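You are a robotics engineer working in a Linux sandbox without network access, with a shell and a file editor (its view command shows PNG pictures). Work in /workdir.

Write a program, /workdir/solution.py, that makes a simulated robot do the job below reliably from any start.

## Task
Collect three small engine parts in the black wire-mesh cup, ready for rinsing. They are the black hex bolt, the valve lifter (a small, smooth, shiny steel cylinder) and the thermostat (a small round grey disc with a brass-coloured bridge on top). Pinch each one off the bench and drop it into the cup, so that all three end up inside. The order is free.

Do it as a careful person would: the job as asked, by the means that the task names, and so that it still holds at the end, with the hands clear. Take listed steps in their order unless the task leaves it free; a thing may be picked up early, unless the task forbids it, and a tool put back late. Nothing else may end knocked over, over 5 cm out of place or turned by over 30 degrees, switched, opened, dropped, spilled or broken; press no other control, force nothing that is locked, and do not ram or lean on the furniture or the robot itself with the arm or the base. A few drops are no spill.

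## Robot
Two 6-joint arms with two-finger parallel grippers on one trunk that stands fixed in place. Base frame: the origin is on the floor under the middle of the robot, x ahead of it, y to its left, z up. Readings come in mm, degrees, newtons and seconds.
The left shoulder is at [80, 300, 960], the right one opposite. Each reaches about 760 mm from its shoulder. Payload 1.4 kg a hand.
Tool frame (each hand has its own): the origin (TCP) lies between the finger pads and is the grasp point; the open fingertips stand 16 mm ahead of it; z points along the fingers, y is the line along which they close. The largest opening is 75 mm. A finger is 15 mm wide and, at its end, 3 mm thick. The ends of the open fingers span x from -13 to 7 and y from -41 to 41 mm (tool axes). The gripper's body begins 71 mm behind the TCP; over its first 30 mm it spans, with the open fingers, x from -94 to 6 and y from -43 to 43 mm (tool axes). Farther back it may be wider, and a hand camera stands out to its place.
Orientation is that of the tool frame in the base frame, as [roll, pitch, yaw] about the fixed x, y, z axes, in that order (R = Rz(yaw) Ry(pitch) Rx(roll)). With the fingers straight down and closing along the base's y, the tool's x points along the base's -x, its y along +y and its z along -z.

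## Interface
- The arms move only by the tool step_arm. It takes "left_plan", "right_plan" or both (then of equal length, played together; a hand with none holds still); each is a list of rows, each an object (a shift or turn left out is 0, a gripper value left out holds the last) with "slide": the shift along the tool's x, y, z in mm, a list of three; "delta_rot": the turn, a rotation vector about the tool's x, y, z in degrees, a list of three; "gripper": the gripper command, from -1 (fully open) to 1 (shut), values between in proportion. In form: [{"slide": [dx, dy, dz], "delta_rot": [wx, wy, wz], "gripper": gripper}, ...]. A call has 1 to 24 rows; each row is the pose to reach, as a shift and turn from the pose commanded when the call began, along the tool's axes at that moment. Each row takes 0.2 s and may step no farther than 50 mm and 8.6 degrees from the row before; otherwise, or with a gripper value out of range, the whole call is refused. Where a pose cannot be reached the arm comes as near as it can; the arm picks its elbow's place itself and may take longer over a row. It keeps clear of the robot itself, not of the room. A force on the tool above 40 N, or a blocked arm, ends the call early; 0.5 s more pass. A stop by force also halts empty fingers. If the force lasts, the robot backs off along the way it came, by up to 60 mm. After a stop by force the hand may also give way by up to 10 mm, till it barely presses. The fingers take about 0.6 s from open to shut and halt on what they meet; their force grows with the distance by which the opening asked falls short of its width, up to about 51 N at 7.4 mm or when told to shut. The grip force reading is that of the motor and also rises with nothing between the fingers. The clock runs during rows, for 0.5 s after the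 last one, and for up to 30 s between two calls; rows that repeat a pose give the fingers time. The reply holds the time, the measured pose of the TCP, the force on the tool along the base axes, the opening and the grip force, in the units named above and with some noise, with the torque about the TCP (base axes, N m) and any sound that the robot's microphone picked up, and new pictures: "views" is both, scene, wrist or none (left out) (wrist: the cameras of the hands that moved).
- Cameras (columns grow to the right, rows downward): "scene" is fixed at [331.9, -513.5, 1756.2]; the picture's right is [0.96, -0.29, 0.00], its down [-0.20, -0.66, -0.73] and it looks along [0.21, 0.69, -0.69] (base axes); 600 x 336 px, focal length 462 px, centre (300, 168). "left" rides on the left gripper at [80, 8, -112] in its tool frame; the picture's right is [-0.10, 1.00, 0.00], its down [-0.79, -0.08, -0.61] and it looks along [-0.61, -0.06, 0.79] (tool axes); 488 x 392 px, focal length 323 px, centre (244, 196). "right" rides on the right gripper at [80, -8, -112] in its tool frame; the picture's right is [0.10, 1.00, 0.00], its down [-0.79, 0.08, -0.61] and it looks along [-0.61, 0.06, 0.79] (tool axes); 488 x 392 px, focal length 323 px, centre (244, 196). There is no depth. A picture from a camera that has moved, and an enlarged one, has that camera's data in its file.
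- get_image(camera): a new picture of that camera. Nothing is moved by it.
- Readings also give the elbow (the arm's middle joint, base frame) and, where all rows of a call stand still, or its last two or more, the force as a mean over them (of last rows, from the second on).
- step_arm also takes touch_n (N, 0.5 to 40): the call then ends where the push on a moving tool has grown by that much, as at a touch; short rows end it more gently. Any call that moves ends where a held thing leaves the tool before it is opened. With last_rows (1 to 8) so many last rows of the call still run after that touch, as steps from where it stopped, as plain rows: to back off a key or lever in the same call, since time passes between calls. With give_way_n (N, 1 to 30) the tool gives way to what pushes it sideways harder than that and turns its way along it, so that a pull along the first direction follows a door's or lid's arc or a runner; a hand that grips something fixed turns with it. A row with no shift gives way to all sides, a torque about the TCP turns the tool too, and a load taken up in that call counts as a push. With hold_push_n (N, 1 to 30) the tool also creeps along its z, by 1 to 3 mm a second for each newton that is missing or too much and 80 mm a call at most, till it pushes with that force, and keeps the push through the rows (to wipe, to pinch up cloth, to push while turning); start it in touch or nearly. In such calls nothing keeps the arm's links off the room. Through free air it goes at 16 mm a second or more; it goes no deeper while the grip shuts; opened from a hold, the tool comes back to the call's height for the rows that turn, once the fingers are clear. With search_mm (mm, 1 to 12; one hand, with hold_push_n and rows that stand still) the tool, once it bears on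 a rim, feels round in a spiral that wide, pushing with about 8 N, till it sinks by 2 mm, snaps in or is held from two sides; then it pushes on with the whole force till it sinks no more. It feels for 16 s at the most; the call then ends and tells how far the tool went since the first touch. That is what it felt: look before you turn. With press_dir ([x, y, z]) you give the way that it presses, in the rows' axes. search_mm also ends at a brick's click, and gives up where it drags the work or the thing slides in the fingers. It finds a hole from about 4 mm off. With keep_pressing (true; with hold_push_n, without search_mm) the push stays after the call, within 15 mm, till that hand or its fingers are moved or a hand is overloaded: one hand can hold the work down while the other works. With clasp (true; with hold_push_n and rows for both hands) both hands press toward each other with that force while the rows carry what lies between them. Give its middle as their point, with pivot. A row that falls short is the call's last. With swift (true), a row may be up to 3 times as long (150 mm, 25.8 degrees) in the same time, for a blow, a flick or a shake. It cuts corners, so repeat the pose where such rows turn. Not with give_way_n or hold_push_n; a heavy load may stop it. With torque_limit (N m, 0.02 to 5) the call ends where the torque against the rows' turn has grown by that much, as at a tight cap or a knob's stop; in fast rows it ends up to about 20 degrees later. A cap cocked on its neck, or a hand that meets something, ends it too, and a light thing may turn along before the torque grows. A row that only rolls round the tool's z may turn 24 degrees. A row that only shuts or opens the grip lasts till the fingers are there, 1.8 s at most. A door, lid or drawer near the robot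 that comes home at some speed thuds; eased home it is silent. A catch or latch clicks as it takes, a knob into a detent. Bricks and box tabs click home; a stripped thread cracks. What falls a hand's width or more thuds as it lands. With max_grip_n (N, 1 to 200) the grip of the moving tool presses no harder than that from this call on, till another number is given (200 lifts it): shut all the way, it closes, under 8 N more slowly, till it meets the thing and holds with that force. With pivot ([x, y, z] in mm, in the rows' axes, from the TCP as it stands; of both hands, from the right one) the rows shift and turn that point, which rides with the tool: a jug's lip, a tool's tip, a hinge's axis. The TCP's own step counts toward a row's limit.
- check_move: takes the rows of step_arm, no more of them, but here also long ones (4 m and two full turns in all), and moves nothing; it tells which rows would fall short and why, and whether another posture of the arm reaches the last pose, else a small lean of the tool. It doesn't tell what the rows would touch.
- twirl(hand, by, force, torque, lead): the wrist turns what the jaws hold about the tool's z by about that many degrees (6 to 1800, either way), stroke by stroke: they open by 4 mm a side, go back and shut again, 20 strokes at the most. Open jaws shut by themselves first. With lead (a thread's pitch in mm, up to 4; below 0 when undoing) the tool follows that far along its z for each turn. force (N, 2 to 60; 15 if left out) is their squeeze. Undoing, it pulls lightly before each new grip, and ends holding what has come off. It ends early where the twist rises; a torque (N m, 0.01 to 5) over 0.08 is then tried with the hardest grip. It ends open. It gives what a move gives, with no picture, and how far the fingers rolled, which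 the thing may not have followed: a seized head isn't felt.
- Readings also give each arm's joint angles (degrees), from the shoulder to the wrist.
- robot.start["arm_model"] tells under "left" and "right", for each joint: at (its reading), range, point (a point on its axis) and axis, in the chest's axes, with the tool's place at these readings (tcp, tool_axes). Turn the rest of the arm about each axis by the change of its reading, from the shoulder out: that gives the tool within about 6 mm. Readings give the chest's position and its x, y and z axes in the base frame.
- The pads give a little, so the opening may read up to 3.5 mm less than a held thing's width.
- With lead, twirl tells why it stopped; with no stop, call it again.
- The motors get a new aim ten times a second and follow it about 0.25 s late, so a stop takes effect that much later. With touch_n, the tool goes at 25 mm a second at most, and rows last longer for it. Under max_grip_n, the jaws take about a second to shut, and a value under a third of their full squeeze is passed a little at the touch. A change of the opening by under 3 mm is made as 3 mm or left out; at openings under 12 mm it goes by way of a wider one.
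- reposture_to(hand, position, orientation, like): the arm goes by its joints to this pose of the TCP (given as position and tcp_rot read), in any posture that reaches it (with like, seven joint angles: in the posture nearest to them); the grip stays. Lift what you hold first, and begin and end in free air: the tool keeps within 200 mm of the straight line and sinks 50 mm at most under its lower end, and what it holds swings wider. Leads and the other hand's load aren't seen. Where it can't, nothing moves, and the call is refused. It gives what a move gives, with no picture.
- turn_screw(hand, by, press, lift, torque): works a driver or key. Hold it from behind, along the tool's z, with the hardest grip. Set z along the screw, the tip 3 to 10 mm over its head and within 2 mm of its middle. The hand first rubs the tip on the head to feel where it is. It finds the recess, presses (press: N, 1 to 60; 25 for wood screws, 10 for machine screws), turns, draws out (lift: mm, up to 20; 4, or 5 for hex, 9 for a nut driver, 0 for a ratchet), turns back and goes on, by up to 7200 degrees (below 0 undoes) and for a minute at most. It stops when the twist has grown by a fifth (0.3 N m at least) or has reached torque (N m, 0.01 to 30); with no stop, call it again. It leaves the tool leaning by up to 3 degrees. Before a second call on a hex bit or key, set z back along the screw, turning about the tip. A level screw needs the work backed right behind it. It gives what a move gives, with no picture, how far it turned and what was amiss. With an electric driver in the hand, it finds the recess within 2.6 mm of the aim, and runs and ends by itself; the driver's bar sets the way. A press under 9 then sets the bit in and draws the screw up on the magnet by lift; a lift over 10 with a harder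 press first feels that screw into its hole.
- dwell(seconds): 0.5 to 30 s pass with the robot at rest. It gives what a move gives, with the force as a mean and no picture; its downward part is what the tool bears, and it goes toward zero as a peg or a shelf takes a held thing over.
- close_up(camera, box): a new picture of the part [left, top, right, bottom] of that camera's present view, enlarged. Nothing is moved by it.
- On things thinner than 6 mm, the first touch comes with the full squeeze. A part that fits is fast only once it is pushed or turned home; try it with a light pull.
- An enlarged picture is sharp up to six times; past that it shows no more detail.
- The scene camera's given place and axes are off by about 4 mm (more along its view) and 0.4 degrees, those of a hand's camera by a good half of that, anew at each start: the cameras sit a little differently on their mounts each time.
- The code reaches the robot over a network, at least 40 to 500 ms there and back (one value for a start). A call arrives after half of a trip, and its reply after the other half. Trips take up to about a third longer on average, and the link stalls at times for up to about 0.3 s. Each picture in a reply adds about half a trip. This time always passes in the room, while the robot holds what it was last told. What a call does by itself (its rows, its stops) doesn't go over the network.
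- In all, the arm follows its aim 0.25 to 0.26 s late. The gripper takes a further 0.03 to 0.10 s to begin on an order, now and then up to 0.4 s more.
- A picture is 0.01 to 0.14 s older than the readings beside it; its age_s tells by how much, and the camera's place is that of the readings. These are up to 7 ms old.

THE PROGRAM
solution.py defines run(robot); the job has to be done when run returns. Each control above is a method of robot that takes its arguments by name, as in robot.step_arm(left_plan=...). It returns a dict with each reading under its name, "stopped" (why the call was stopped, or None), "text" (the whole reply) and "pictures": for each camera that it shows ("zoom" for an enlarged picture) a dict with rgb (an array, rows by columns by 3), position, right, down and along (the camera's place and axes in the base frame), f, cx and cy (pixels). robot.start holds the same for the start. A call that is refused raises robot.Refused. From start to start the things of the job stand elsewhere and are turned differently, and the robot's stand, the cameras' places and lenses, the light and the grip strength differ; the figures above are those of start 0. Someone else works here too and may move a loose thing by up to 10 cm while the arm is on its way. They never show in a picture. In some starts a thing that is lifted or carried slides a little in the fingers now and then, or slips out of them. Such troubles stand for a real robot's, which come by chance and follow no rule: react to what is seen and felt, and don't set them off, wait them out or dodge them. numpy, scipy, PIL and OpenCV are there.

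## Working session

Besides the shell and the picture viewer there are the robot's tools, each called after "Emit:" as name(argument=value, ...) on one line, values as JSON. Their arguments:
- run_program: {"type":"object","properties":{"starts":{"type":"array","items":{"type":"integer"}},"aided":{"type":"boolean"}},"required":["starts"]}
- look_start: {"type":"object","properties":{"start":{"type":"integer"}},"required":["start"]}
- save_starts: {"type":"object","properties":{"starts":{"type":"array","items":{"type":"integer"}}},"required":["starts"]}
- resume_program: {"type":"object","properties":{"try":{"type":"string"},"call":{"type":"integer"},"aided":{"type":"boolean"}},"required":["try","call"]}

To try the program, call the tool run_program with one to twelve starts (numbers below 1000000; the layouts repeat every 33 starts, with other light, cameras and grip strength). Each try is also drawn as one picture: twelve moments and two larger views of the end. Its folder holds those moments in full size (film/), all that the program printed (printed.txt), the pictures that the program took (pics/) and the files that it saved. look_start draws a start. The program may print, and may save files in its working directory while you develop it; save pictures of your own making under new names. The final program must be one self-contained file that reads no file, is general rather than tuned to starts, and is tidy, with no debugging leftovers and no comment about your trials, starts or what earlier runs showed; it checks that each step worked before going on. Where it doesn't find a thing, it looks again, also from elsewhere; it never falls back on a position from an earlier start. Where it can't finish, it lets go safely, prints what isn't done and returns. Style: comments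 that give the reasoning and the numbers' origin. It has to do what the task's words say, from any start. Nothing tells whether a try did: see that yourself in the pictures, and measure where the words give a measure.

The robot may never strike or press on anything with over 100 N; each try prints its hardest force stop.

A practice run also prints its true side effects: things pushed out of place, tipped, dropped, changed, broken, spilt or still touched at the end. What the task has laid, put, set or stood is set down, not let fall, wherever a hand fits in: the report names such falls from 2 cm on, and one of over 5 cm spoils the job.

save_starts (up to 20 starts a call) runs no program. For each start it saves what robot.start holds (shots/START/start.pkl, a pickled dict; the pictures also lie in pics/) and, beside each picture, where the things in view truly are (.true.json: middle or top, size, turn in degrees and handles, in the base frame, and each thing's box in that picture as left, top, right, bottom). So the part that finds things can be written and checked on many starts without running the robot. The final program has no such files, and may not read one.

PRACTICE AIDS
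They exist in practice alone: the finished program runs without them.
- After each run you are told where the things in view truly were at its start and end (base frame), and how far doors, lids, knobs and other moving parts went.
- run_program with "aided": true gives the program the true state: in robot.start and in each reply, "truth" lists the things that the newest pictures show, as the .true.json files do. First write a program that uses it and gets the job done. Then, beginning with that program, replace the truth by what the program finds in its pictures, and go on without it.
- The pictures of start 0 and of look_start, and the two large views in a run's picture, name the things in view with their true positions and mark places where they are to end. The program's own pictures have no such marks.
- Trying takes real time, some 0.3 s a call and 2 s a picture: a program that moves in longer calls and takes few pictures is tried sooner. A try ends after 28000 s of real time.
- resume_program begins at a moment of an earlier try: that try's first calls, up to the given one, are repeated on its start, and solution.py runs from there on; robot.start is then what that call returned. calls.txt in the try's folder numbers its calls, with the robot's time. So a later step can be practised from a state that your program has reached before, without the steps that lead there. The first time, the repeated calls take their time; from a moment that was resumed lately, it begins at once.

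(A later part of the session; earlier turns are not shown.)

```bash
cd /workdir && cat src/45_arm.py src/50_planner.py
```

```text
# ---------------------------------------------------------- cameras and arms


class Camera:
    """A camera whose frame follows from six readings; the truth is `error` more than they say."""

    doubt = np.array([5, 5, 5, 0.4, 0.4, 0.4])  # as given for the scene camera, in mm and degrees

    def __init__(self, robot, name):
        self.robot, self.name = robot, name
        self.read = np.r_[robot.start["pictures"][name]["position"], 0, 0, 0]
        self.error = np.zeros(6)

    def frames(self, readings):
        return readings[:, :3], turn(readings[:, 3:])

    def pose(self):
        origins, axes = self.frames((self.read + self.error)[None])
        return origins[0], axes[0]

    def covers(self):
        """Convex things that ride in front of the camera, as points in its frame."""
        return []

    def corrected(self, picture):
        view, (origins, axes) = View(picture), self.frames(self.read[None])
        view.move(*into(origins[0], axes[0]))
        for points in self.covers():
            view.cover(points)
        view.move(*self.pose()[::-1])
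        return view

    def zoom(self, box):
        return self.robot.close_up(camera=self.name, box=[int(v) for v in box])["pictures"]["zoom"]

    def view(self, tiles=1):
        """The whole field, put together from tiles x tiles enlarged pictures if more detail is wanted."""
        whole = self.robot.get_image(camera=self.name)["pictures"][self.name]
        if tiles == 1:
            return self.corrected(whole)
        height, width = np.array(whole["rgb"].shape[:2]) // tiles
        pictures, pieces = [], []
        for top, left in grid(np.arange(tiles) * height, np.arange(tiles) * width).astype(int):
            pictures.append(self.zoom([left, top, left + width, top + height]))
            # Each tile is exposed by itself; steps at the seams would pass for edges.
            wanted = whole["rgb"][top:top + height, left:left + width].mean((0, 1))
            pieces.append(pictures[-1]["rgb"] * (wanted + 1) / (pictures[-1]["rgb"].mean((0, 1)) + 1))
        rows = [np.hstack(pieces[k:k + tiles]) for k in range(0, len(pieces), tiles)]
        return self.corrected({**pictures[0], "rgb": np.vstack(rows)})


# How far each joint stays behind its command, in degrees: a little under what
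# friction holds back, so that corrections close in from one side.
FRICTION = np.array([0.17, 0.62, 0.45, 0.4, 0.28, 0.28])
BRISK, GENTLE = 40, 14  # mm a row
WIDEST, EMPTY = 75.0, 2.5  # mm; jaws that read less than EMPTY hold nothing


class Arm(Camera):
    """An arm, with its camera. Postures given to it are true ones, not readings."""

    doubt = np.array([0.7, 1.2, 1.2, 2, 2, 2])  # adds up to the given 2 to 6 degrees at the hand

    def __init__(self, robot, hand):
        super().__init__(robot, hand)
        self.hand, self.side = hand, np.sign(SHOULDER[hand][1])
        self.held = None  # the part in the fingers, in the tool frame
        self.note(robot.start)
        self.mount = into(*self.pose())
        self.lose_command()

    def frames(self, readings):
        return frames(self.hand, readings)[:2]

    def posture(self):
        return self.read + self.error

    def covers(self):
        finger = np.array([[x, self.width / 2 + y, z] for z, back, thick in ((18, -7, 5), (-58, -94, 34))
                           for x in (8, back) for y in (-2, thick)])
        hand = [finger, finger * [1, -1, 1], grid([-94, 8], [-72, 72], [-58, -80])]
        return hand + ([self.held.points()] if self.held else [])

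    def own_view(self):
        """What the camera can see, in the tool frame."""
        view = View(self.robot.start["pictures"][self.hand])
        view.move(*self.mount)
        for points in self.covers():
            view.cover(points)
        return view

    def note(self, reply):
        joints = np.delete(reply[self.hand + "_joint angles"], 2) - [0, 0, 0, 0, 90, 0]
        self.read = joints * [-self.side, 1, 1, 1, self.side, -self.side]
        self.width = reply[self.hand + "_grip_width"]

    def lose_command(self):
        """Rows count from the commanded pose, which no reading tells; it is near the measured one."""
        self.command, self.way, self.anchored = self.read, np.zeros(6), False

    def anchor(self):
        """Command the present pose outright, so that it is known exactly."""
        tcp, axes = pose_of(self.hand, self.command)
        joints = self.command * [-self.side, 1, 1, 1, self.side, -self.side] + [0, 0, 0, 0, 90, 0]
        self.note(self.robot.reposture_to(
            hand=self.hand, position=tcp.tolist(), like=np.insert(joints, 2, 0).tolist(),
            orientation=Rotation.from_matrix(axes).as_euler("xyz", degrees=True).tolist()))
        self.anchored = True

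    def step(self, rows):
        reply = self.robot.step_arm(**{self.hand + "_plan": rows})
        self.note(reply)
        trouble = reply["stopped"] or next((key for key in reply if "out of reach" in key), None)
        if trouble:
            self.lose_command()
            raise Setback(trouble)

    def grip(self, opening):
        self.step([{"gripper": float(1 - 2 * opening / WIDEST)}] * 2)

    def drive(self, path, pace):
        """Move through postures in straight joint lines, leading each joint by its friction and sag."""
        here, commands = self.read, [self.command]
        for goal in np.atleast_2d(path) - self.error:
            way = np.where(abs(goal - here) > 0.12, np.sign(goal - here), self.way)
            aim = goal + commands[-1] - here + (way - self.way) * FRICTION
            commands += self.stages(commands[-1], np.clip(aim, LOWEST - 2.8, HIGHEST + 2.8), pace)
            here, self.way = goal, way
        for part in np.array_split(commands[1:], (len(commands) + 22) // 24):
            rotation, shift = into(*pose_of(self.hand, self.command))
            self.step([{"slide": (rotation @ tcp + shift).tolist(), "delta_rot": rotvec(rotation @ axes).tolist()}
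                       for tcp, axes in zip(*self.frames(part))])
            self.command = part[-1]
            if self.held and self.width < EMPTY:
                raise Setback("the fingers are empty")

    def stages(self, start, goal, pace):
        """Commands after start up to goal, easing in and out, within the pace and a row's 8.6 degrees."""
        for count in itertools.count(2):
            share = np.linspace(0, 1, count + 1)[:, None]
            q = start + (goal - start) * (share - 0.06 * np.sin(2 * np.pi * share))
            tcp, axes = self.frames(q)
            if (np.linalg.norm(np.diff(tcp, axis=0), axis=1).max() < pace
                    and np.linalg.norm(rotvec(axes[:-1].transpose(0, 2, 1) @ axes[1:]), axis=1).max() < 8.2):
                return list(q[1:])

    def settle(self, q, within):
        """Move gently to a posture, and correct what is left over `within` mm."""
        for _ in range(3):
            if np.linalg.norm(self.pose()[0] - pose_of(self.hand, q)[0]) > within or abs(q - self.posture()).max() > 2:
                self.drive(q, GENTLE)


# ------------------------------------------------------------------ planning
# Each choice is the cheapest of a grid of candidates. A cost is a sum of
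# squares, each term divided by the amount at which it begins to matter.

Plan = namedtuple("Plan", "cost q opening")
NO_PLAN = Plan(np.inf, None, None)
# The camera sees past the fingers from these distances before a grasp.
STANDOFFS = (75, 35)
# The arm finds its place to about 4 mm, and to 15 mm while it moves.
LEAST_GAP, EASY_GAP = 4.0, 25.0
HOVER = 2.5  # degrees of shoulder over a place of release


class Planner:
    """Chooses one arm's postures and paths among the known things."""

    def __init__(self, arm, things, level, held):
        self.arm, self.hand, self.level, self.held = arm, arm.hand, level, held
        self.blocks = {thing.name: thing.blocks() for thing in things}
        self.load = held.points() if held else np.zeros((0, 3))

    def gaps(self, q, opening, ignore=None, on_bench=False):
        """Each posture's least gap to anything. With on_bench, fingertips and load may touch the bench."""
        balls = np.vstack([hand_balls(self.hand, opening), np.c_[self.load, np.ones(len(self.load))]])
        centres, radii = arm_balls(self.hand, q, balls)
        over = centres[..., 2] - self.level
        if on_bench:
            over[:, np.flatnonzero(balls[:, 2] > -50)] = np.inf
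        blocks = [block for name, own in self.blocks.items() if name != ignore for block in own]
        return (np.minimum(distance_to(blocks, centres), over) - radii).min(1)

    def cheapest(self, tcp, axes, cost, opening, approach, like=None, **room):
        """The best of these poses that is in reach and clear, together with its approach."""
        q, able = postures(self.hand, tcp, axes)
        stages = [q]
        for stage, reached in approach(q):
            stages.append(stage)
            able &= reached
        able &= np.isfinite(cost)
        if not able.any():
            return NO_PLAN
        gap = np.min([self.gaps(stage[able], opening, **room) for stage in stages], 0)
        cost = cost[able] + np.where(gap < LEAST_GAP, np.inf, (16 / np.maximum(gap, 1)) ** 2)
        if like is not None:  # once under way, hold on to the orientation
            cost += (rotvec(pose_of(self.hand, like.q)[1].T @ axes[able]) ** 2).sum(1) / 4 ** 2
        best = cost.argmin()
        return Plan(cost[best], q[able][best], opening) if np.isfinite(cost[best]) else NO_PLAN

    def from_behind(self, q):
        return [backed_off(self.hand, q, distance) for distance in STANDOFFS]

    @staticmethod
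    def from_above(q):
        return [(raised(q, HOVER), True)]

    def grasp(self, part, like=None, least_lean=0):
        """A pinch across the part's axis; one that is somewhat askew turns the part into line."""
        # A standing rod is taken above its middle, so that it hangs. Taking a part
        # higher still, or nearer the fingertips, makes room for the hand.
        ups = [8, 16] if part.rest.height > part.kind.width else [0]
        lean, yaw, up, short = grid(range(0, 66, 2), range(-84, 85, 4), ups, [0, 6]).T
        axes = tool_axes(bearing(part.place - SHOULDER[self.hand]) + yaw, lean)
        skew = np.arcsin(np.minimum(abs(axes[:, :, 1] @ part.axes[:, 2]), 1))
        tcp = part.place + up[:, None] * UP
        # The fingers' lowest corner, at (6, 16) in the tool's x and z, stops at the bench.
        sunk = part.place[2] - part.rest.height - (tcp + axes @ [6, 0, 16])[:, 2]
        tcp -= axes[:, :, 2] * np.maximum(-sunk / axes[:, 2, 2], short)[:, None]
        cost = ((np.degrees(skew) / 22) ** 2 + (yaw / 60) ** 2 + ((lean - 25) / 35) ** 2
                + ((up - ups[0]) / 10) ** 2 + (short / 5) ** 2 + np.where(lean < least_lean, np.inf, 0))
        plans = []
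        for opening in [like.opening] if like else {min(WIDEST, part.kind.width + more) for more in (24, 36, 64)}:
            # What is left on either side when a finger is 18 mm wide at the part's height.
            play = (opening * np.cos(skew) - 18 * np.sin(skew) - part.kind.width) / 2
            tight = np.where(play < 3, np.inf, (10 / np.maximum(play, 1)) ** 2) + opening / 150
            plans.append(self.cheapest(tcp, axes, cost + tight, opening, self.from_behind, like,
                                       ignore=part.name, on_bench=True))
        return min(plans, key=lambda plan: plan.cost)

    def drop(self, cup, like=None):
        """The load over the cup's middle, as low and as nearly end-on as can be."""
        lean, yaw, over = grid(range(20, 105, 2), range(-40, 41, 5), [12, 20, 35, 55, 80]).T
        axes = tool_axes(bearing(cup.place - SHOULDER[self.hand]) + yaw, lean)
        load = self.load @ axes.transpose(0, 2, 1)
        middle = axes @ self.held.place
        spread = np.linalg.norm(load[..., :2] - middle[:, None, :2], axis=2).max(1)
        tcp = np.c_[cup.place[:2] - middle[:, :2], cup.place[2] + cup.rest.height + over - load[..., 2].min(1)]
        cost = (over / 30) ** 2 + (yaw / 30) ** 2 + (spread / 20) ** 2 + ((lean - 55) / 50) ** 2
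        return self.cheapest(tcp, axes, cost, min(WIDEST, self.held.kind.width + 30), self.from_above, like)

    def set_down(self, spot, lean, heading):
        """The load on the bench, at the lean at which it was picked up, and near to a heading."""
        yaw = np.arange(-80.0, 81, 4)
        axes = tool_axes(heading + yaw, lean)
        tcp = np.r_[spot, self.level + self.held.rest.height] - axes @ self.held.place
        return self.cheapest(tcp, axes, (yaw / 30) ** 2, min(WIDEST, self.held.kind.width + 36), self.from_behind,
                             on_bench=True)

    def vantage(self, thing):
        """A pose near a thing from which the camera sees it past fingers and load."""
        reach, height, lean, aside = grid(range(320, 620, 30), [110, 150, 200, 250], range(20, 65, 6),
                                          range(-20, 21, 4)).T
        heading = bearing(thing.place - SHOULDER[self.hand]) + aside
        tcp = SHOULDER[self.hand] + euler("z", heading[:, None])[:, :, 0] * reach[:, None]
        tcp[:, 2] = self.level + height
        axes = tool_axes(heading, lean)
        # Half again its size is to be in view, in case it stands a little off.
        points = thing.place + 1.5 * (thing.points()[::4] - thing.place)
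        unseen = 1 - self.arm.own_view().sees((points - tcp[:, None]) @ axes).mean(1)
        cost = ((unseen / 0.15) ** 2 + (np.linalg.norm(tcp - thing.place, axis=1) / 200) ** 2
                + (np.linalg.norm(tcp - self.arm.pose()[0], axis=1) / 500) ** 2)
        return self.cheapest(tcp, axes, cost, self.arm.width, lambda q: [(raised(q, -3), True)])

    def route(self, start, goal):
        """A short path of postures that keeps well clear, but for leaving and nearing its ends."""
        ends = self.gaps([start, goal], self.arm.width)

        def shortfall(path):
            q = np.vstack([np.linspace(a, b, 3 + int(abs(b - a).max() / 1.5)) for a, b in zip(path, path[1:])])
            tcp = frames(self.hand, q)[0]
            eased = [gap - 1 + 0.2 * np.linalg.norm(tcp - end, axis=1) for gap, end in zip(ends, tcp[[0, -1]])]
            gaps = self.gaps(q, self.arm.width)
            if gaps.min() < min(ends.min() - 2, 10):
                return np.inf
            return max(0, (np.minimum(np.min(eased, 0), EASY_GAP) - gaps).max())

        def length(path):
            return np.linalg.norm(np.diff(path, axis=0) * [1, 1, 0.7, 0.4, 0.3, 0.15], axis=1).sum()

        # Detours lead up and back toward the shoulder, where there is most room.
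        random, paths = np.random.default_rng(0), [np.array([start, goal])]
        for size in np.geomspace(0.1, 3, 400):
            shares = np.sort(random.uniform(-0.2, 1.2, random.integers(1, 3))).clip(0, 1)[:, None]
            aside = size * (random.normal([0, -15, 8, 0, 0, 0], [3, 8, 12, 10, 4, 4]))
            vias = np.clip(start + shares * (goal - start) + aside, LOWEST, HIGHEST)
            paths.append(np.vstack([start, vias, goal]))
        best, least = None, np.inf
        for path in sorted(paths, key=length):
            if length(path) >= least:
                break
            cost = length(path) + 6 * shortfall(path)
            if cost < least:
                best, least = path[1:], cost
        if best is None:
            raise Setback(f"the {self.hand} arm has no clear way")
        return best
```

```bash
cd /workdir && cat src/55_world.py src/60_job.py
```

```text
# --------------------------------------------------------------------- world

USUAL_BENCH = 900.0  # a workbench's usual height: a first guess, which the pictures overrule
# Where a camera saw a thing; `eye` and `match` are in that camera's frame.
Sighting = namedtuple("Sighting", "camera read thing eye match")


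class World:
    """Where the things are, how high the bench is and how the cameras err, fitted to all sightings."""

    def __init__(self, cameras):
        self.cameras, self.things, self.sightings = cameras, {}, []
        self.level = USUAL_BENCH

    def note(self, camera, view, thing, match):
        rotation, shift = into(*camera.pose())
        self.sightings.append(Sighting(camera, camera.read, thing, rotation @ view.eye + shift,
                                       match.moved(rotation, shift)))

    def landmarks(self):
        """Every thing at every place where it has been seen."""
        return list(dict.fromkeys(s.thing for s in self.sightings))

    def adjust(self, camera, view):
        """Refit everything, and carry the camera's newest view along.

        Joint errors explain a hand's place to about 3 mm. Only sightings from
        other postures are given that slack, so the fit is tight where the hand
        is now. Bearings are good to 0.25 degrees, ranges by size to 1.2 %.
        """
        marks, seen = self.landmarks(), self.sightings
        which = [marks.index(s.thing) for s in seen]
        owner = np.array([self.cameras.index(s.camera) for s in seen])
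        reads, places = np.array([s.read for s in seen]), np.array([s.match.place for s in seen])
        lines = places - [s.eye for s in seen]
        ranges, lines = np.linalg.norm(lines, axis=1, keepdims=True), unit(lines)
        fresh = np.array([s.read is camera.read for s in seen])
        across = np.hypot(np.where(fresh, 0.3, 3.5)[:, None], 0.004 * ranges)
        doubts = np.concatenate([c.doubt for c in self.cameras])
        heights = np.array([mark.rest.height for mark in marks])

        def misfit(x):
            errors, level, where = x[:18].reshape(3, 6), x[18], x[19:].reshape(-1, 3)
            off = where[which]
            for k in np.unique(owner):
                origins, axes = self.cameras[k].frames(reads[owner == k] + errors[k])
                off[owner == k] = np.einsum("ni,nij->nj", off[owner == k] - origins, axes) - places[owner == k]
            along = lines * (off * lines).sum(1, keepdims=True)
            return np.r_[((off - along) / across + along / np.hypot(across, 0.012 * ranges)).ravel(),
                         (where[:, 2] - level - heights) / 2.5, x[:18] / doubts, (level - USUAL_BENCH) / 30]

        guess = np.concatenate([*(c.error for c in self.cameras), [self.level], *(m.place for m in marks)])
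        x = least_squares(misfit, guess, loss="soft_l1", f_scale=2, x_scale="jac", ftol=1e-4, max_nfev=25).x
        view.move(*into(*camera.pose()))
        for c, error in zip(self.cameras, x[:18].reshape(3, 6)):
            c.error = error
        self.level = x[18]
        for mark, place in zip(marks, x[19:].reshape(-1, 3)):
            mark.place = place
        view.move(*camera.pose()[::-1])
        for s in itertools.compress(seen, fresh):
            s.thing.axes = camera.pose()[1] @ s.match.axes
            s.thing.tilt_to(UP, s.thing.rest.tilt)

    def hidden(self, thing, eye):
        """Whether a thing would be inside or behind one of the others."""
        blocks = [block for other in self.things.values() if other.name != thing.name for block in other.blocks()]
        return distance_to(blocks, np.linspace(thing.place, eye, 200)).min() < 0

    def look(self, camera, tiles=1):
        """Take a view and follow the known things in it. Gives the view and those that are gone."""
        view, gone = camera.view(tiles), []
        # A hand's camera may point 8 degrees off until it has seen a few things.
        raw = isinstance(camera, Arm) and sum(s.camera is camera for s in self.sightings) < 3
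        for thing in self.things.values():
            shown = view.sees(thing.outline(view.eye)[0]).sum() / max(len(thing.outline(view.eye)[0]), 1)
            if shown < (0.6 if raw else 0.25):
                continue
            reach = 12 + (0.14 if raw else 0.025) * np.linalg.norm(thing.place - view.eye)
            match = align(view, track(view, thing, reach), 3 if raw else 0.7)
            # Where a thing is expected, and wholly in view, less proof will do.
            if support(view, match, 0.25) > thing.kind.sure - (0 if raw else 0.1 * shown):
                self.note(camera, view, thing, match)
            elif not raw and not self.hidden(thing, view.eye):
                gone.append((thing, shown))
        if self.sightings:
            self.adjust(camera, view)
        return view, [thing.name for thing, shown in gone
                      if shown < 0.8 or not self.seek(camera, view, thing.name, [thing.rest], thing.place, 130)]

    def seek(self, camera, view, name, rests, near=None, radius=None):
        """Search a view for a thing, near a place or wherever the arms can get to, and take it in."""
        def wanted(place, slack):
            if near is not None:
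                return np.hypot(*(place - near)[:2]) < radius + slack
            return place[0] > 200 - slack and any(np.hypot(*(place - s)[:2]) < 860 + slack for s in SHOULDER.values())

        best, proof = None, KINDS[name].sure
        for rest in rests:
            for rough in search(view, name, rest, self.level, wanted):
                match = align(view, rough, 0.7)
                # A look-alike of another size fits only by floating off the bench.
                grounded = abs(match.place[2] - rough.place[2]) < 8 + 0.03 * (view.eye[2] - rough.place[2])
                score = support(view, match, 0.6)
                if score > proof and grounded and not self.hidden(match, view.eye):
                    best, proof = match, score
        if best:
            self.things[name] = best
            self.note(camera, view, best, best)
            self.adjust(camera, view)
        return best


# ----------------------------------------------------------------------- job

TURNS = 24  # steps in all: an undisturbed job takes 8, and a setback or a relay 2 or 3 more
RELAY_COST = 6.0  # handing a part on is about as risky as a pinch that is 50 degrees askew


class Job:
    def __init__(self, robot):
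        self.robot, self.scene = robot, Camera(robot, "scene")
        self.arms = [Arm(robot, "left"), Arm(robot, "right")]
        self.world = World([self.scene, *self.arms])
        self.things = self.world.things
        self.todo = list(PARTS)
        self.fallen = {}  # parts that left the fingers, with the place where they did
        self.surveyed = False

    def planner(self, arm, held=None, without=()):
        held = held or arm.held
        others = [t for t in self.things.values() if t.name not in without and not (held and held.name == t.name)]
        return Planner(arm, others, self.world.level, held)

    def other(self, arm):
        return self.arms[arm is self.arms[0]]

    def travel(self, arm, q):
        if q is None:
            raise Setback(f"the {arm.hand} arm has no pose for its next step")
        if abs(q - arm.posture()).max() > 3:
            arm.drive(self.planner(arm).route(arm.posture(), q), BRISK)

    def lookout(self, arm, swing):
        """Drawn in and higher than anything on the bench, the camera sees it from 400 mm outward."""
        tcp = SHOULDER[arm.hand] + euler("z", swing) @ [330, 0, 165]
        return postures(arm.hand, tcp, tool_axes(swing, 29))[0][0]

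    def park(self, arm):
        """Swung outward, an arm is out of the scene camera's way and the other arm's."""
        self.travel(arm, self.lookout(arm, 80 * arm.side))

    def unfold(self, arm):
        """The hands begin below the bench's edge, so they first go straight up."""
        tcp, axes = arm.pose()
        heights = np.linspace(tcp[2], max(tcp[2], USUAL_BENCH + 100), 3)[1:]
        arm.drive([postures(arm.hand, np.r_[tcp[:2], z], axes)[0][0] for z in heights], BRISK)
        arm.drive(self.lookout(arm, arm.read[0]), BRISK)
        arm.anchor()

    def recover(self, arm):
        """After a setback: note a lost part, get out of tight spots and regain the command."""
        if arm.held and arm.width < EMPTY:
            self.fallen[arm.held.name], arm.held = arm.pose()[0], None
        q, planner = arm.posture(), self.planner(arm)
        if planner.gaps(q, arm.width)[0] < EASY_GAP:
            back, able = backed_off(arm.hand, q, 60)
            arm.drive(max([*back[able], raised(q, 4)],
                          key=lambda goal: planner.gaps(np.linspace(q, goal, 8), arm.width).sum()), GENTLE)
        if not arm.anchored:
            arm.anchor()

    # Finding things

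    def missing(self):
        held = [arm.held.name for arm in self.arms if arm.held]
        return [name for name in ("cup", *self.todo) if name not in self.things and name not in held]

    def scan(self, camera, tiles):
        """Look, and search the view for all that is not known, large things first."""
        view, _ = self.world.look(camera, tiles)
        for name, kind in KINDS.items():
            if name in self.fallen:
                if self.world.seek(camera, view, name, kind.rests, self.fallen[name], 300):
                    del self.fallen[name]
            elif name in self.missing():
                self.world.seek(camera, view, name, kind.rests[:1])
            elif not self.surveyed and name not in (*self.things, *PARTS) and "cup" in self.things:
                self.world.seek(camera, view, name, kind.rests, self.things["cup"].place, 450)

    def survey(self):
        """Find what is missing: by the scene camera, then from the hands, turning ever farther.

        The first time, each hand looks twice in any case. That tells its errors,
        and shows neighbours that the scene camera does not.
        """
        free = [arm for arm in self.arms if not arm.held]
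        for arm in free:
            self.park(arm)
        self.scan(self.scene, 3)
        for turns in ((12, -12), (40, -35)):
            for arm in free:
                for aside in turns:
                    if self.missing() or not self.surveyed:
                        known = [t.place for t in self.world.landmarks() if t.name in ("cup", *PARTS)]
                        middle = np.mean(list(self.fallen.values()) or known or [[600, 0, 0]], 0)
                        self.travel(arm, self.lookout(arm, bearing(middle - SHOULDER[arm.hand]) + aside * arm.side))
                        self.scan(arm, 2)
                self.park(arm)
            self.surveyed = "cup" in self.things
        if self.missing():
            raise Setback("not found: " + ", ".join(self.missing()))

    def confirm(self, arm, name):
        """Measure a thing with the hand's camera; it has to be where it was thought to be."""
        known = self.things[name]
        if name in self.world.look(arm)[1]:
            del self.things[name]
        if self.things.get(name) is not known:
            raise Setback(f"the {name} is not where it was")
        return known

    # Choosing

    @staticmethod
    def in_hand(part, tcp, axes):
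        """A part in the tool frame after the jaws have centred it and turned it into line."""
        held = part.moved(*into(tcp, axes))
        held.place[1] = 0
        held.tilt_to(np.array([0, 1.0, 0]), 90)
        return held

    def choose(self):
        """The easiest pinch, as (arm, name, whether the other arm has to take the part on)."""
        options = []
        for name in self.todo:
            for arm in self.arms:
                part = self.things[name]
                plan = self.planner(arm).grasp(part)
                if plan.q is not None:
                    held = self.in_hand(part, *pose_of(arm.hand, plan.q))
                    drop = self.planner(arm, held).drop(self.things["cup"])
                    # A standing rod is easily knocked over, so it rather goes first.
                    cost = plan.cost + min(drop.cost / 2, RELAY_COST) - 2 * (part.rest.height > part.kind.width)
                    options.append((cost, arm, name, drop.q is None))
        if not options:
            self.things.clear()
            self.surveyed = False
            raise Setback("no clear pinch for: " + ", ".join(self.todo))
        return min(options, key=lambda option: option[0])[1:]

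    def spots(self, name):
        """Free places that both arms reach, best first. Between things that stand on it there is bench."""
        feet = np.vstack([t.points()[t.points()[:, 2] < self.world.level + 8] for t in self.world.landmarks()])
        hull = cv2.convexHull(feet[:, :2].astype(np.float32))
        spots = grid(range(300, 700, 10), range(-200, 201, 10), [self.world.level])
        inside = np.array([cv2.pointPolygonTest(hull, tuple(spot[:2]), True) for spot in spots])
        room = distance_to([b for t in self.things.values() if t.name != name for b in t.blocks()], spots)
        reach = np.max([np.linalg.norm((spots - s)[:, :2], axis=1) for s in SHOULDER.values()], 0)
        cost = (np.maximum(reach - 540, 0) / 50) ** 2 + (90 / np.maximum(room, 1)) ** 2 + 20 / (np.abs(inside) + 10)
        return [spots[k, :2] for k in np.argsort(cost) if inside[k] > 0 and room[k] > 40 and reach[k] < 670]

    def relay(self, arm, held, lean):
        """The best way to set a part down where the other arm can pinch it."""
        taker, planner, best, tried = self.other(arm), self.planner(arm, held), NO_PLAN, []
        for spot in self.spots(held.name):
            if len(tried) == 8 or any(np.linalg.norm(spot - other) < 30 for other in tried):
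                continue
            tried.append(spot)
            # A lying part has to point toward the arm that takes it.
            facing = arm if held.rest.tilt % 180 == 0 else taker
            plan = planner.set_down(spot, lean, bearing(spot - SHOULDER[facing.hand][:2]))
            if plan.cost < best.cost:
                laid = held.moved(*pose_of(arm.hand, plan.q)[::-1])
                cost = plan.cost + self.planner(taker).grasp(laid).cost + 0.2 * len(tried)
                if cost < best.cost:
                    best = plan._replace(cost=cost)
        return best

    # Handling

    def pick(self, arm, name, hand_on):
        part, least_lean = self.things[name], 0
        plan = self.planner(arm).grasp(part)
        if hand_on:
            # A part is set down at the lean at which it was taken, and far spots need much lean.
            def cost(lean):
                grasp = self.planner(arm).grasp(part, least_lean=lean)
                if grasp.q is None:
                    return np.inf
                tcp, axes = pose_of(arm.hand, grasp.q)
                return grasp.cost + self.relay(arm, self.in_hand(part, tcp, axes), lean_of(axes) - 2).cost

            least_lean = min((30, 38, 44, 50), key=cost)
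            plan = self.planner(arm).grasp(part, least_lean=least_lean)
        self.park(self.other(arm))
        for standoff in STANDOFFS:
            if plan.q is None:
                raise Setback(f"no clear pinch for the {name}")
            ready = backed_off(arm.hand, plan.q, standoff)[0][0]
            if standoff == STANDOFFS[0]:
                self.travel(arm, ready)
            else:
                arm.grip(plan.opening)
                arm.settle(backed_off(arm.hand, plan.q, STANDOFFS[0])[0][0], 4)
            arm.settle(ready, 4)
            plan = self.planner(arm).grasp(self.confirm(arm, name), plan, least_lean)
        if plan.q is None:
            raise Setback(f"no clear pinch for the {name}")
        arm.settle(backed_off(arm.hand, plan.q, STANDOFFS[-1] / 2)[0][0], 2)
        arm.settle(plan.q, 2)
        arm.grip(0)
        if arm.width < EMPTY:
            arm.grip(plan.opening)
            self.fallen[name] = self.things.pop(name).place
            raise Setback(f"the pinch missed the {name}")
        arm.held = self.in_hand(self.things.pop(name), *arm.pose())
        arm.lean = lean_of(arm.pose()[1])
        arm.drive([raised(plan.q, 1.5), raised(backed_off(arm.hand, plan.q, STANDOFFS[0])[0][0], 1)], GENTLE)

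    def drop(self, arm):
        name, vantage = arm.held.name, self.planner(arm).vantage(self.things["cup"]).q
        self.travel(arm, vantage)
        plan = self.planner(arm).drop(self.confirm(arm, "cup"))
        if plan.q is None:
            raise Setback(f"the {arm.hand} arm does not reach the cup")
        self.travel(arm, raised(plan.q, HOVER))
        arm.settle(raised(plan.q, HOVER), 6)
        arm.settle(plan.q, 4)
        better = self.planner(arm).drop(self.confirm(arm, "cup"), plan)
        arm.settle(plan.q if better.q is None else better.q, 2.5)
        self.let_go(arm, plan.opening)
        self.todo.remove(name)
        del self.fallen[name]
        arm.drive(raised(arm.posture(), HOVER), GENTLE)
        self.travel(arm, self.planner(arm).vantage(self.things["cup"]).q)
        self.check(arm, 1, [name])

    def let_go(self, arm, opening):
        self.fallen[arm.held.name], arm.held = arm.pose()[0], None
        arm.grip(opening)

    def set_down(self, arm, plan):
        if plan.q is None:
            raise Setback(f"no place to set the {arm.held.name} down")
        ready = backed_off(arm.hand, plan.q, STANDOFFS[0])[0][0]
        self.travel(arm, ready)
        arm.settle(raised(plan.q, 1), 4)
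        # Aimed 5 mm into the bench, the soft arm rests the part on it with 1 or 2 N.
        arm.drive(raised(plan.q, -0.5), GENTLE / 3)
        name = arm.held.name
        self.let_go(arm, plan.opening)
        arm.drive(ready, GENTLE)
        view, _ = self.world.look(arm)
        if self.world.seek(arm, view, name, KINDS[name].rests, self.fallen[name], 50):
            del self.fallen[name]

    def check(self, camera, tiles, names):
        """The cup has to stand, and what was dropped into it must not lie around it."""
        view, gone = self.world.look(camera, tiles)
        strays = [name for name in names
                  if self.world.seek(camera, view, name, KINDS[name].rests, self.things["cup"].place, 220)]
        self.todo += strays
        if strays:
            raise Setback("beside the cup: " + ", ".join(strays))

    def advance(self):
        """Do the one step that the present state calls for. True when the job is done."""
        holder = next((arm for arm in self.arms if arm.held), None)
        if self.missing():
            self.survey()
        elif holder and self.planner(holder).drop(self.things["cup"]).q is not None:
            self.drop(holder)
        elif holder:
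            self.set_down(holder, self.relay(holder, holder.held, holder.lean))
        elif self.todo:
            self.pick(*self.choose())
        else:
            for arm in self.arms:
                self.park(arm)
            self.check(self.scene, 3, PARTS)
            return True
        return False


def run(robot):
    job, upset = Job(robot), False
    for arm in job.arms:
        job.unfold(arm)
    for _ in range(TURNS):
        try:
            if upset:
                for arm in job.arms:
                    job.recover(arm)
            upset = False
            if job.advance():
                print("Done: the three parts are in the cup.")
                return
        except (Setback, robot.Refused) as trouble:
            print("Setback:", trouble)
            upset = True
    print("Not in the cup:", ", ".join(job.todo))
```

```bash
cd /workdir && cat dev/hook.py dev/log.py dev/lib.py dev/fr.py dev/t17.py dev/top.py dev/mont.py; ls runs; ls runs/007_start0 | head -50; ls runs/008*
```

```text
# ---- development hooks
import pickle, time, traceback
np.set_printoptions(precision=1, suppress=True, linewidth=200)
_run = run
def run(robot):
    rb = Log(robot); out = open('trace.txt', 'w'); cnt = [0]
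    def tr(*a): print('%5.1f #%d' % (rb.last['t'], len(rb.log) - 1), *a, file=out, flush=True)
    def wrap(cls, name, before=None, after=None):
        f = getattr(cls, name)
        def g(self, *a, **k):
            if before: before(self, *a, **k)
            try: r = f(self, *a, **k)
            except Setback as e: tr('SETBACK in', name, e); raise
            if after: after(self, r, *a, **k)
            return r
        setattr(cls, name, g)
    global support
    sup = support; S = []
    def support(view, thing, share):
        s = sup(view, thing, share); S.append((thing, s, share)); return s
    def draw(w, view, cam):
        k = 1 if view.rgb.shape[1] > 700 else 2
        im = cv2.resize(np.clip(view.rgb, 0, 255).astype(np.uint8)[..., ::-1], None, fx=k, fy=k)
        for t in w.things.values():
            for u in (view.project(t.outline(view.eye)[0]).clip(-9999, 9999) + .5) * k: cv2.circle(im, (int(u[0]), int(u[1])), 1, (0, 255, 0), -1)
        cv2.imwrite('v%02d_%s.jpg' % (cnt[0], cam.name), im)
    def looked(w, r, cam, *a, **k):
        tr('look', cnt[0], cam.name, ' '.join('%s %.2f' % (t.name[:4], s) for t, s, sh in S if sh < .5), 'gone', r[1], 'lvl %.1f' % w.level, 'err', cam.error); S.clear(); draw(w, r[0], cam)
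    def prelook(w, *a, **k): cnt[0] += 1; S.clear()
    def sought(w, r, cam, view, name, *a, **k):
        L = sorted([x for x in S if x[2] > .5], key=lambda x: -x[1])[:3]; S[:] = [x for x in S if x[2] < .5]
        tr('  seek', name, 'FOUND' if r else 'no', r.place if r else '', r.rest.tilt if r else '', ' '.join('%.2f@%d,%d/%d' % (s, *t.place[:2], t.rest.tilt) for t, s, _ in L), 'cpu %.0f' % time.process_time())
        if r: draw(w, view, cam)
    wrap(World, 'look', prelook, looked); wrap(World, 'seek', None, sought)
    wrap(Job, 'confirm', None, lambda j, r, *a, **k: tr('  confirmed', r.name, r.place))
    wrap(Job, 'pick', lambda j, arm, n, *a: tr('PICK', arm.hand, n, *a))
    for n in ('drop', 'set_down', 'survey', 'recover'): wrap(Job, n, lambda j, *a, n=n, **k: tr(n.upper()))
    def drove(arm, r, path, pace):
        q = np.atleast_2d(path)[-1]; p, R = pose_of(arm.hand, q)
        tr('    drive', arm.hand[0], len(np.atleast_2d(path)), 'to', p.round(), 'L%.0f' % lean_of(R), 'off', arm.pose()[0] - p, 'dq', arm.posture() - q, 'w', arm.width)
    wrap(Arm, 'drive', None, drove)
    wrap(Arm, 'grip', None, lambda arm, r, o: tr('  grip', o, '->', arm.width, arm.pose()[0], rb.last.get('heard', '')))
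    try: _run(rb)
    except Exception: tr(traceback.format_exc()); print(traceback.format_exc()[-700:])
    finally:
        tr('end cpu %.0f' % time.process_time()); rb.save()
import pickle
class Log:
    def __init__(s,robot):
        s.robot=robot; s.log=[('start',{},robot.start)]; s.last=robot.start; s.Refused=robot.Refused; s.start=robot.start
    def __getattr__(s,n):
        def f(**k):
            r=getattr(s.robot,n)(**k); s.log.append((n,k,r))
            if 'left_position' in r: s.last=r
            return r
        return f
    def save(s): pickle.dump(s.log,open('log.pkl','wb'))
import sys,glob,pickle,time
sys.path.insert(0,'/workdir/dev')
from mont import mont
for f in sorted(glob.glob('/workdir/src/*.py')):exec(compile(open(f).read(),f,'exec'))
np.set_printoptions(precision=1,suppress=True,linewidth=190)
NAME={'hex bolt':'bolt','gummed valve lifter':'lifter','thermostat':'thermostat','pen pot':'cup','timing gear':'gear','water pump':'pump','twin-cam head':'head'}
def true_pose(o):
    k=NAME[o['name']];R=euler('z',o['yaw']);t=np.array(o['centre'][:2]+[o['foot_top_z'][0]])
    t=t+R@{'bolt':[0,0,7.5],'lifter':[0,0,24],'thermostat':[0,0,18.5],'cup':[0,0,49],'gear':[0,0,12],'pump':[-29,3,45],'head':[180,-10,95]}[k]
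    if k=='bolt':R=R@euler('y',93.5)
    return k,R,t
def overlay(v,items,k=1):
    im=cv2.resize((255*(v.rgb[...,::-1]/255)**.65).astype(np.uint8),None,fx=k,fy=k,interpolation=cv2.INTER_CUBIC);U=[]
    for n,R,t in items:
        i,w=KINDS[n].shape.visible(R.T@(v.eye-t));U.append((v.project(KINDS[n].shape.samples[i,:3]@R.T+t)+.5)*k-.5)
        for u,o in zip(np.clip(U[-1],-9999,9999),w):cv2.circle(im,(round(u[0]),round(u[1])),1,(0,255,0) if o==1 else (0,160,255),-1)
    return im,U
def crop(im,U,size=300,pad=15):
    m=(U.min(0)+U.max(0))/2;h=int((U.max(0)-U.min(0)).max()+2*pad)
    return cv2.resize(cv2.getRectSubPix(im,(h,h),m.tolist()),(size,size),interpolation=cv2.INTER_AREA)
def mosaic9(L):
    Z=[r['pictures']['zoom'] for n,k,r in L if n=='close_up'][:9]
    return View({**Z[0],'rgb':np.vstack([np.hstack([z['rgb'] for z in Z[j:j+3]]) for j in (0,3,6)])})
def true_thing(n,R,t):return Thing(n,KINDS[n].rests[0],t,R)
def load_views():
    for s,c,pic,cl,P in pickle.load(open('/workdir/dev/views.pkl','rb')):
        v=View(pic);v.clear=cl.astype(np.float32)
        yield s,c,v,{n:true_thing(n,R@euler('z',{'pump':10,'gear':3}.get(n,0)),t+(R@[1.9,2.1,0] if n=='pump' else 0)) for n,R,t in P}
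import json,types
def layout(i):
    T={}
    for f in glob.glob('/workdir/shots/%d/pics/*.true.json'%i):
        for o in json.load(open(f))['things']:
            if o['name'] in NAME:
                n,R,t=true_pose(o);T[n]=true_thing(n,R@euler('z',10*(n=='pump')),t)
    return T,T['bolt'].place[2]-7.5
exec(open('dev/lib.py').read())
def moves(d):
    L=pickle.load(open(d+'/log.pkl','rb'));C={};out=[];last={}
    for i,(n,k,r) in enumerate(L):
        for h in SHOULDER:
            if h+'_joint angles' not in r:continue
            sd=np.sign(SHOULDER[h][1]);q=(np.delete(r[h+'_joint angles'],2)-[0,0,0,0,90,0])*[-sd,1,1,1,sd,-sd]
            if n=='reposture_to' and k['hand']==h:C[h]=np.array(k['position']),euler('xyz',k['orientation'])
            elif n=='step_arm' and h+'_plan' in k and h in C:
                p,R=C[h];c0=postures(h,p,R)[0][0];rows=k[h+'_plan'];P=[(p+R@w.get('slide',[0,0,0]),R@turn(w.get('delta_rot',[0,0,0]))) for w in rows];C[h]=P[-1]
                cs=np.array([postures(h,*x)[0][0] for x in P])
                if r['stopped'] or any('out of reach' in x for x in r):del C[h]
                else:out.append(dict(i=i,h=h,c0=c0,c1=cs[-1],cs=cs,q0=last[h],q1=q,w=r[h+'_grip_width'],grip='gripper' in rows[0],d=d))
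            last[h]=q
    return out
if __name__=='__main__':
    M=moves(sys.argv[1])
    for m in M:
        if int(sys.argv[2])<=m['i']<=int(sys.argv[3]):
            print(m['i'],len(m['cs']),'w%2d'%m['w'],' | '.join('dc%6.1f dq%6.1f lag%5.2f'%((m['c1']-m['c0'])[j],(m['q1']-m['q0'])[j],(m['c1']-m['q1'])[j]) for j in(0,1,2,3)),m['q1'][1:3])
exec(open('dev/lib.py').read())
for i in map(int,sys.argv[1:]):
    T,lv=layout(i);s='%2d'%i
    if 'cup' not in T:print(i,'nocup');continue
    for n in PARTS:
        s+=' |'+n[0]
        if n not in T:continue
        for h in SHOULDER:
            arm=types.SimpleNamespace(hand=h);P=Planner(arm,T.values(),lv,None);g=P.grasp(T[n])
            if g.q is None:continue
            p,R=pose_of(h,g.q);held=T[n].moved(R.T,-R.T@p)
            d=Planner(arm,[t for m,t in T.items() if m not in PARTS],lv,held).drop(T['cup'])
            s+=' %s%.1f(L%d y%d s%d g%d)'%(h[0],g.cost,np.degrees(np.arccos(-R[2,2]))+.5,bearing(R[:,1])-90-bearing(T[n].place-SHOULDER[h]),np.degrees(np.arcsin(abs(held.axes[1,2]))),P.gaps(g.q,g.opening,n,True)[0])
            if d.q is not None:s+='>%.1f'%d.cost
    print(s)
def top(T,extra=(),k=.62):
    im=np.full((400,520,3),255,np.uint8);P=lambda p:(int(300-p[1]*k),int(400-(p[0]-330)*k))
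    G=grid(range(400),range(520));W=np.c_[330+(400-G[:,0])/k,(300-G[:,1])/k,np.zeros(len(G))]
    for n,t in T.items():im[(distance_to(t.blocks(),W)<0).reshape(400,520)]={'cup':(0,0,0),'bolt':(0,0,255),'lifter':(255,0,0),'thermostat':(0,180,220)}.get(n,(160,160,160))
    for S in SHOULDER.values():
        for r in(670,778):cv2.circle(im,P(S),int(r*k),(0,200,0),1)
    for c,r in extra:cv2.circle(im,P(c),max(1,int(r*k)),(255,0,255),1)
    return im
import sys,cv2,numpy as np,os
def mont(ims,cols,out,scale=1,labels=None):
    h=max(i.shape[0] for i in ims);w=max(i.shape[1] for i in ims)
    rows=-(-len(ims)//cols);M=np.zeros((rows*h,cols*w,3),np.uint8)
    for k,i in enumerate(ims):
        y,x=k//cols*h,k%cols*w;M[y:y+i.shape[0],x:x+i.shape[1]]=i
        if labels: cv2.putText(M,str(labels[k]),(x+4,y+int(16/scale)),0,0.5/scale,(0,255,255),max(1,int(1/scale)))
    if scale!=1:M=cv2.resize(M,None,fx=scale,fy=scale,interpolation=cv2.INTER_AREA)
    cv2.imwrite(out,M)
if __name__=='__main__':
    fs=sys.argv[4:]
    mont([cv2.imread(f) for f in fs],int(sys.argv[2]),sys.argv[1],float(sys.argv[3]),[os.path.basename(f)[:-4] for f in fs])
003_start0
004_start0
005_start0
006_start1
006_start14
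006_start17
006_start18
006_start20
006_start27
006_start31
006_start4
007_start0
007_start12
007_start9
008_start0
008_start1
008_start4
calls.txt
film
film.png
log.pkl
pics
printed.txt
solution.py
trace.txt
v01_scene.jpg
v02_left.jpg
v03_left.jpg
v04_right.jpg
v05_right.jpg
v06_left.jpg
v07_left.jpg
v08_left.jpg
v09_left.jpg
v10_left.jpg
v11_left.jpg
v12_left.jpg
v13_left.jpg
v14_left.jpg
v15_left.jpg
v16_left.jpg
v17_left.jpg
v18_left.jpg
v19_left.jpg
v20_left.jpg
v21_scene.jpg
runs/008_start0:
calls.txt
film
film.png
log.pkl
pics
printed.txt
solution.py

runs/008_start1:
calls.txt
film
film.png
log.pkl
pics
printed.txt
solution.py

runs/008_start4:
calls.txt
film
film.png
log.pkl
pics
printed.txt
solution.py
```

```bash
cd /workdir && grep -v drive runs/007_start0/trace.txt | cut -c1-220 | head -120; cat runs/007_start0/printed.txt
```

```text
  7.8 #6 SURVEY
 15.4 #18 look 1 scene  gone [] lvl 900.0 err [0. 0. 0. 0. 0. 0.]
 15.4 #18   seek cup FOUND [782.4 211.7 951. ] 0 0.83@782,211/0 0.39@493,761/0 0.36@829,280/0 cpu 2
 15.4 #18   seek head FOUND [692.1 378.8 996.5] 0 0.84@692,378/0 0.54@691,490/0 0.51@691,489/0 cpu 5
 15.4 #18   seek pump FOUND [722.6  29.3 945.6] 0 0.66@722,29/0 0.37@1014,27/0 0.28@718,340/0 cpu 10
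 15.4 #18   seek gear FOUND [522.6 338.3 913.9] 0 0.70@522,338/0 0.25@786,227/0 0.24@1043,412/0 cpu 11
 15.4 #18   seek thermostat FOUND [523.4 -37.3 917.8] 0 0.72@523,-37/0 0.42@512,554/0 0.32@527,344/0 cpu 13
 15.4 #18   seek bolt FOUND [527.7 124.5 906.4] 93.5 0.87@527,124/93 0.47@744,-53/93 0.46@662,48/93 cpu 17
 15.4 #18   seek lifter FOUND [631.7 163.6 923.7] 0 0.64@631,163/0 0.34@830,229/0 0.32@644,16/0 cpu 18
 37.5 #24 look 2 left cup 0.92 gear 0.56 ther 0.69 bolt 0.83 lift 0.70 gone [] lvl 902.3 err [-0.2 -1.1 -0.5 -1.1  0.   1. ]
 40.2 #30 look 3 left cup 0.86 pump 0.65 ther 0.63 bolt 0.75 lift 0.71 gone [] lvl 902.9 err [-0.2 -0.5 -0.5 -2.1 -0.1  0.9]
 50.8 #37 look 4 right cup 0.34 pump 0.60 gear 0.75 ther 0.65 bolt 0.89 gone [] lvl 901.9 err [-0.4 -0.1 -0.3 -0.9  0.1  4.9]
 53.8 #43 look 5 right head 0.85 pump 0.54 gear 0.74 ther 0.49 bolt 0.88 gone [] lvl 900.5 err [-0.4 -0.  -0.2 -0.5  0.4  5.3]
 60.9 #45 PICK left lifter False
 71.0 #50 look 6 left cup 0.79 pump 0.28 lift 0.67 gone ['pump'] lvl 899.7 err [-0.   0.8 -1.  -2.7 -0.5  1.6]
 71.0 #50   confirmed lifter [651.4 158.4 924.4]
 72.3 #51   grip 75.0 -> 75.0 [605.6 177.7 984.8] 
 75.8 #55 look 7 left cup 0.74 pump 0.58 lift 0.75 gone [] lvl 898.9 err [ 0.1  1.4 -1.5 -2.6 -0.7  1.9]
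 75.8 #55   confirmed lifter [650.8 158.  923. ]
 81.6 #60   grip 0 -> 19.9 [646.9 159.6 926.1] 
 84.0 #61 DROP
 85.5 #63 look 8 left cup 0.88 pump 0.57 gone [] lvl 898.5 err [-0.1  1.2 -1.4 -2.4 -0.5  1.5]
 85.5 #63   confirmed cup [802.2 205.  947.3]
 89.1 #66 look 9 left cup 0.50 gone [] lvl 897.9 err [-0.2  1.9 -2.  -2.4 -0.2  1.6]
 89.1 #66   confirmed cup [803.8 204.3 949.5]
 92.3 #68   grip 51 -> 50.9 [ 795.9  203.3 1038.9] thud
 96.5 #71 look 10 left cup 0.71 head 0.78 pump 0.40 gone [] lvl 896.5 err [-0.3  0.6 -0.1 -3.3 -0.5  1.4]
 96.5 #71   seek lifter no   0.41@935,97/90 0.39@773,304/0 0.36@904,231/90 cpu 26
 96.5 #71 PICK left thermostat False
102.0 #73 look 11 left pump 0.59 ther 0.66 gone [] lvl 897.0 err [ 0.1  1.2 -0.9 -2.9 -1.   1.4]
102.0 #73   confirmed thermostat [538.5 -46.  918. ]
103.5 #74   grip 75.0 -> 74.9 [507.3 -16.4 979.3] 
107.9 #79 look 12 left ther 0.74 gone [] lvl 897.2 err [-0.1  1.2 -0.8 -3.2 -0.8  1.3]
107.9 #79   confirmed thermostat [540.  -45.4 917.8]
112.7 #83   grip 0 -> 51.3 [538.1 -43.5 917.7] 
115.1 #84 DROP
117.2 #86 look 13 left cup 0.81 pump 0.65 gone [] lvl 898.3 err [-0.1  1.  -1.  -2.9 -0.7  1.4]
117.2 #86   confirmed cup [803.3 205.2 946.8]
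122.5 #90 look 14 left cup 0.62 gone [] lvl 897.2 err [-0.3  2.6 -2.8 -2.4 -0.2  1.5]
122.5 #90   confirmed cup [810.3 204.7 949.5]
127.4 #94   grip 75.0 -> 75.0 [ 807.7  205.4 1032.8] thud
131.3 #97 look 15 left cup 0.71 pump 0.57 gone [] lvl 897.9 err [-0.2  1.  -0.9 -3.  -0.8  1.2]
131.3 #97   seek thermostat no   0.52@765,202/146 0.41@704,104/146 0.35@779,205/52 cpu 36
131.3 #97 PICK left bolt False
143.6 #99 look 16 left pump 0.69 bolt 0.78 gone [] lvl 900.0 err [ 0.1  0.9 -0.3 -3.7 -1.   1.1]
143.6 #99   confirmed bolt [540.3 116.6 909.2]
144.8 #100   grip 75.0 -> 75.0 [545.3 171.1 974. ] 
149.1 #105 look 17 left bolt 0.78 gone [] lvl 899.9 err [-0.   1.1 -0.9 -3.2 -0.8  1.3]
149.1 #105   confirmed bolt [542.9 118.3 908.5]
152.7 #108   grip 0 -> 10.7 [543.7 124.2 917.8] 
155.0 #109 DROP
158.5 #111 look 18 left cup 0.80 pump 0.62 gone [] lvl 899.3 err [-0.   1.1 -0.9 -3.2 -0.8  1.3]
158.5 #111   confirmed cup [805.9 205.9 947.5]
162.7 #114 look 19 left cup 0.71 gone [] lvl 898.7 err [-0.1  1.3 -1.1 -3.1 -0.5  1.1]
162.7 #114   confirmed cup [805.7 206.9 947.9]
166.0 #116   grip 42 -> 41.7 [ 795.5  206.7 1043.2] 
169.8 #119 look 20 left cup 0.68 head 0.84 pump 0.44 gone [] lvl 896.8 err [-0.1  0.6  0.3 -4.  -1.   1.2]
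169.8 #119   seek bolt no   0.51@832,212/93 0.46@785,282/93 0.42@733,95/93 cpu 39
176.8 #130 look 21 scene cup 0.67 head 0.84 pump 0.65 gear 0.70 gone [] lvl 898.4 err [ 5.4 -1.4 -0.7 -0.2 -0.4 -0.7]
176.8 #130   seek lifter no   0.47@825,187/180 0.46@834,225/90 0.41@686,50/90 cpu 42
176.8 #130   seek bolt no   0.53@806,15/93 0.52@981,141/93 0.50@987,176/93 cpu 44
176.8 #130   seek thermostat no   0.44@873,275/146 0.43@810,180/52 0.40@781,200/146 cpu 51
176.8 #130 end cpu 51
Done: the three parts are in the cup.
```

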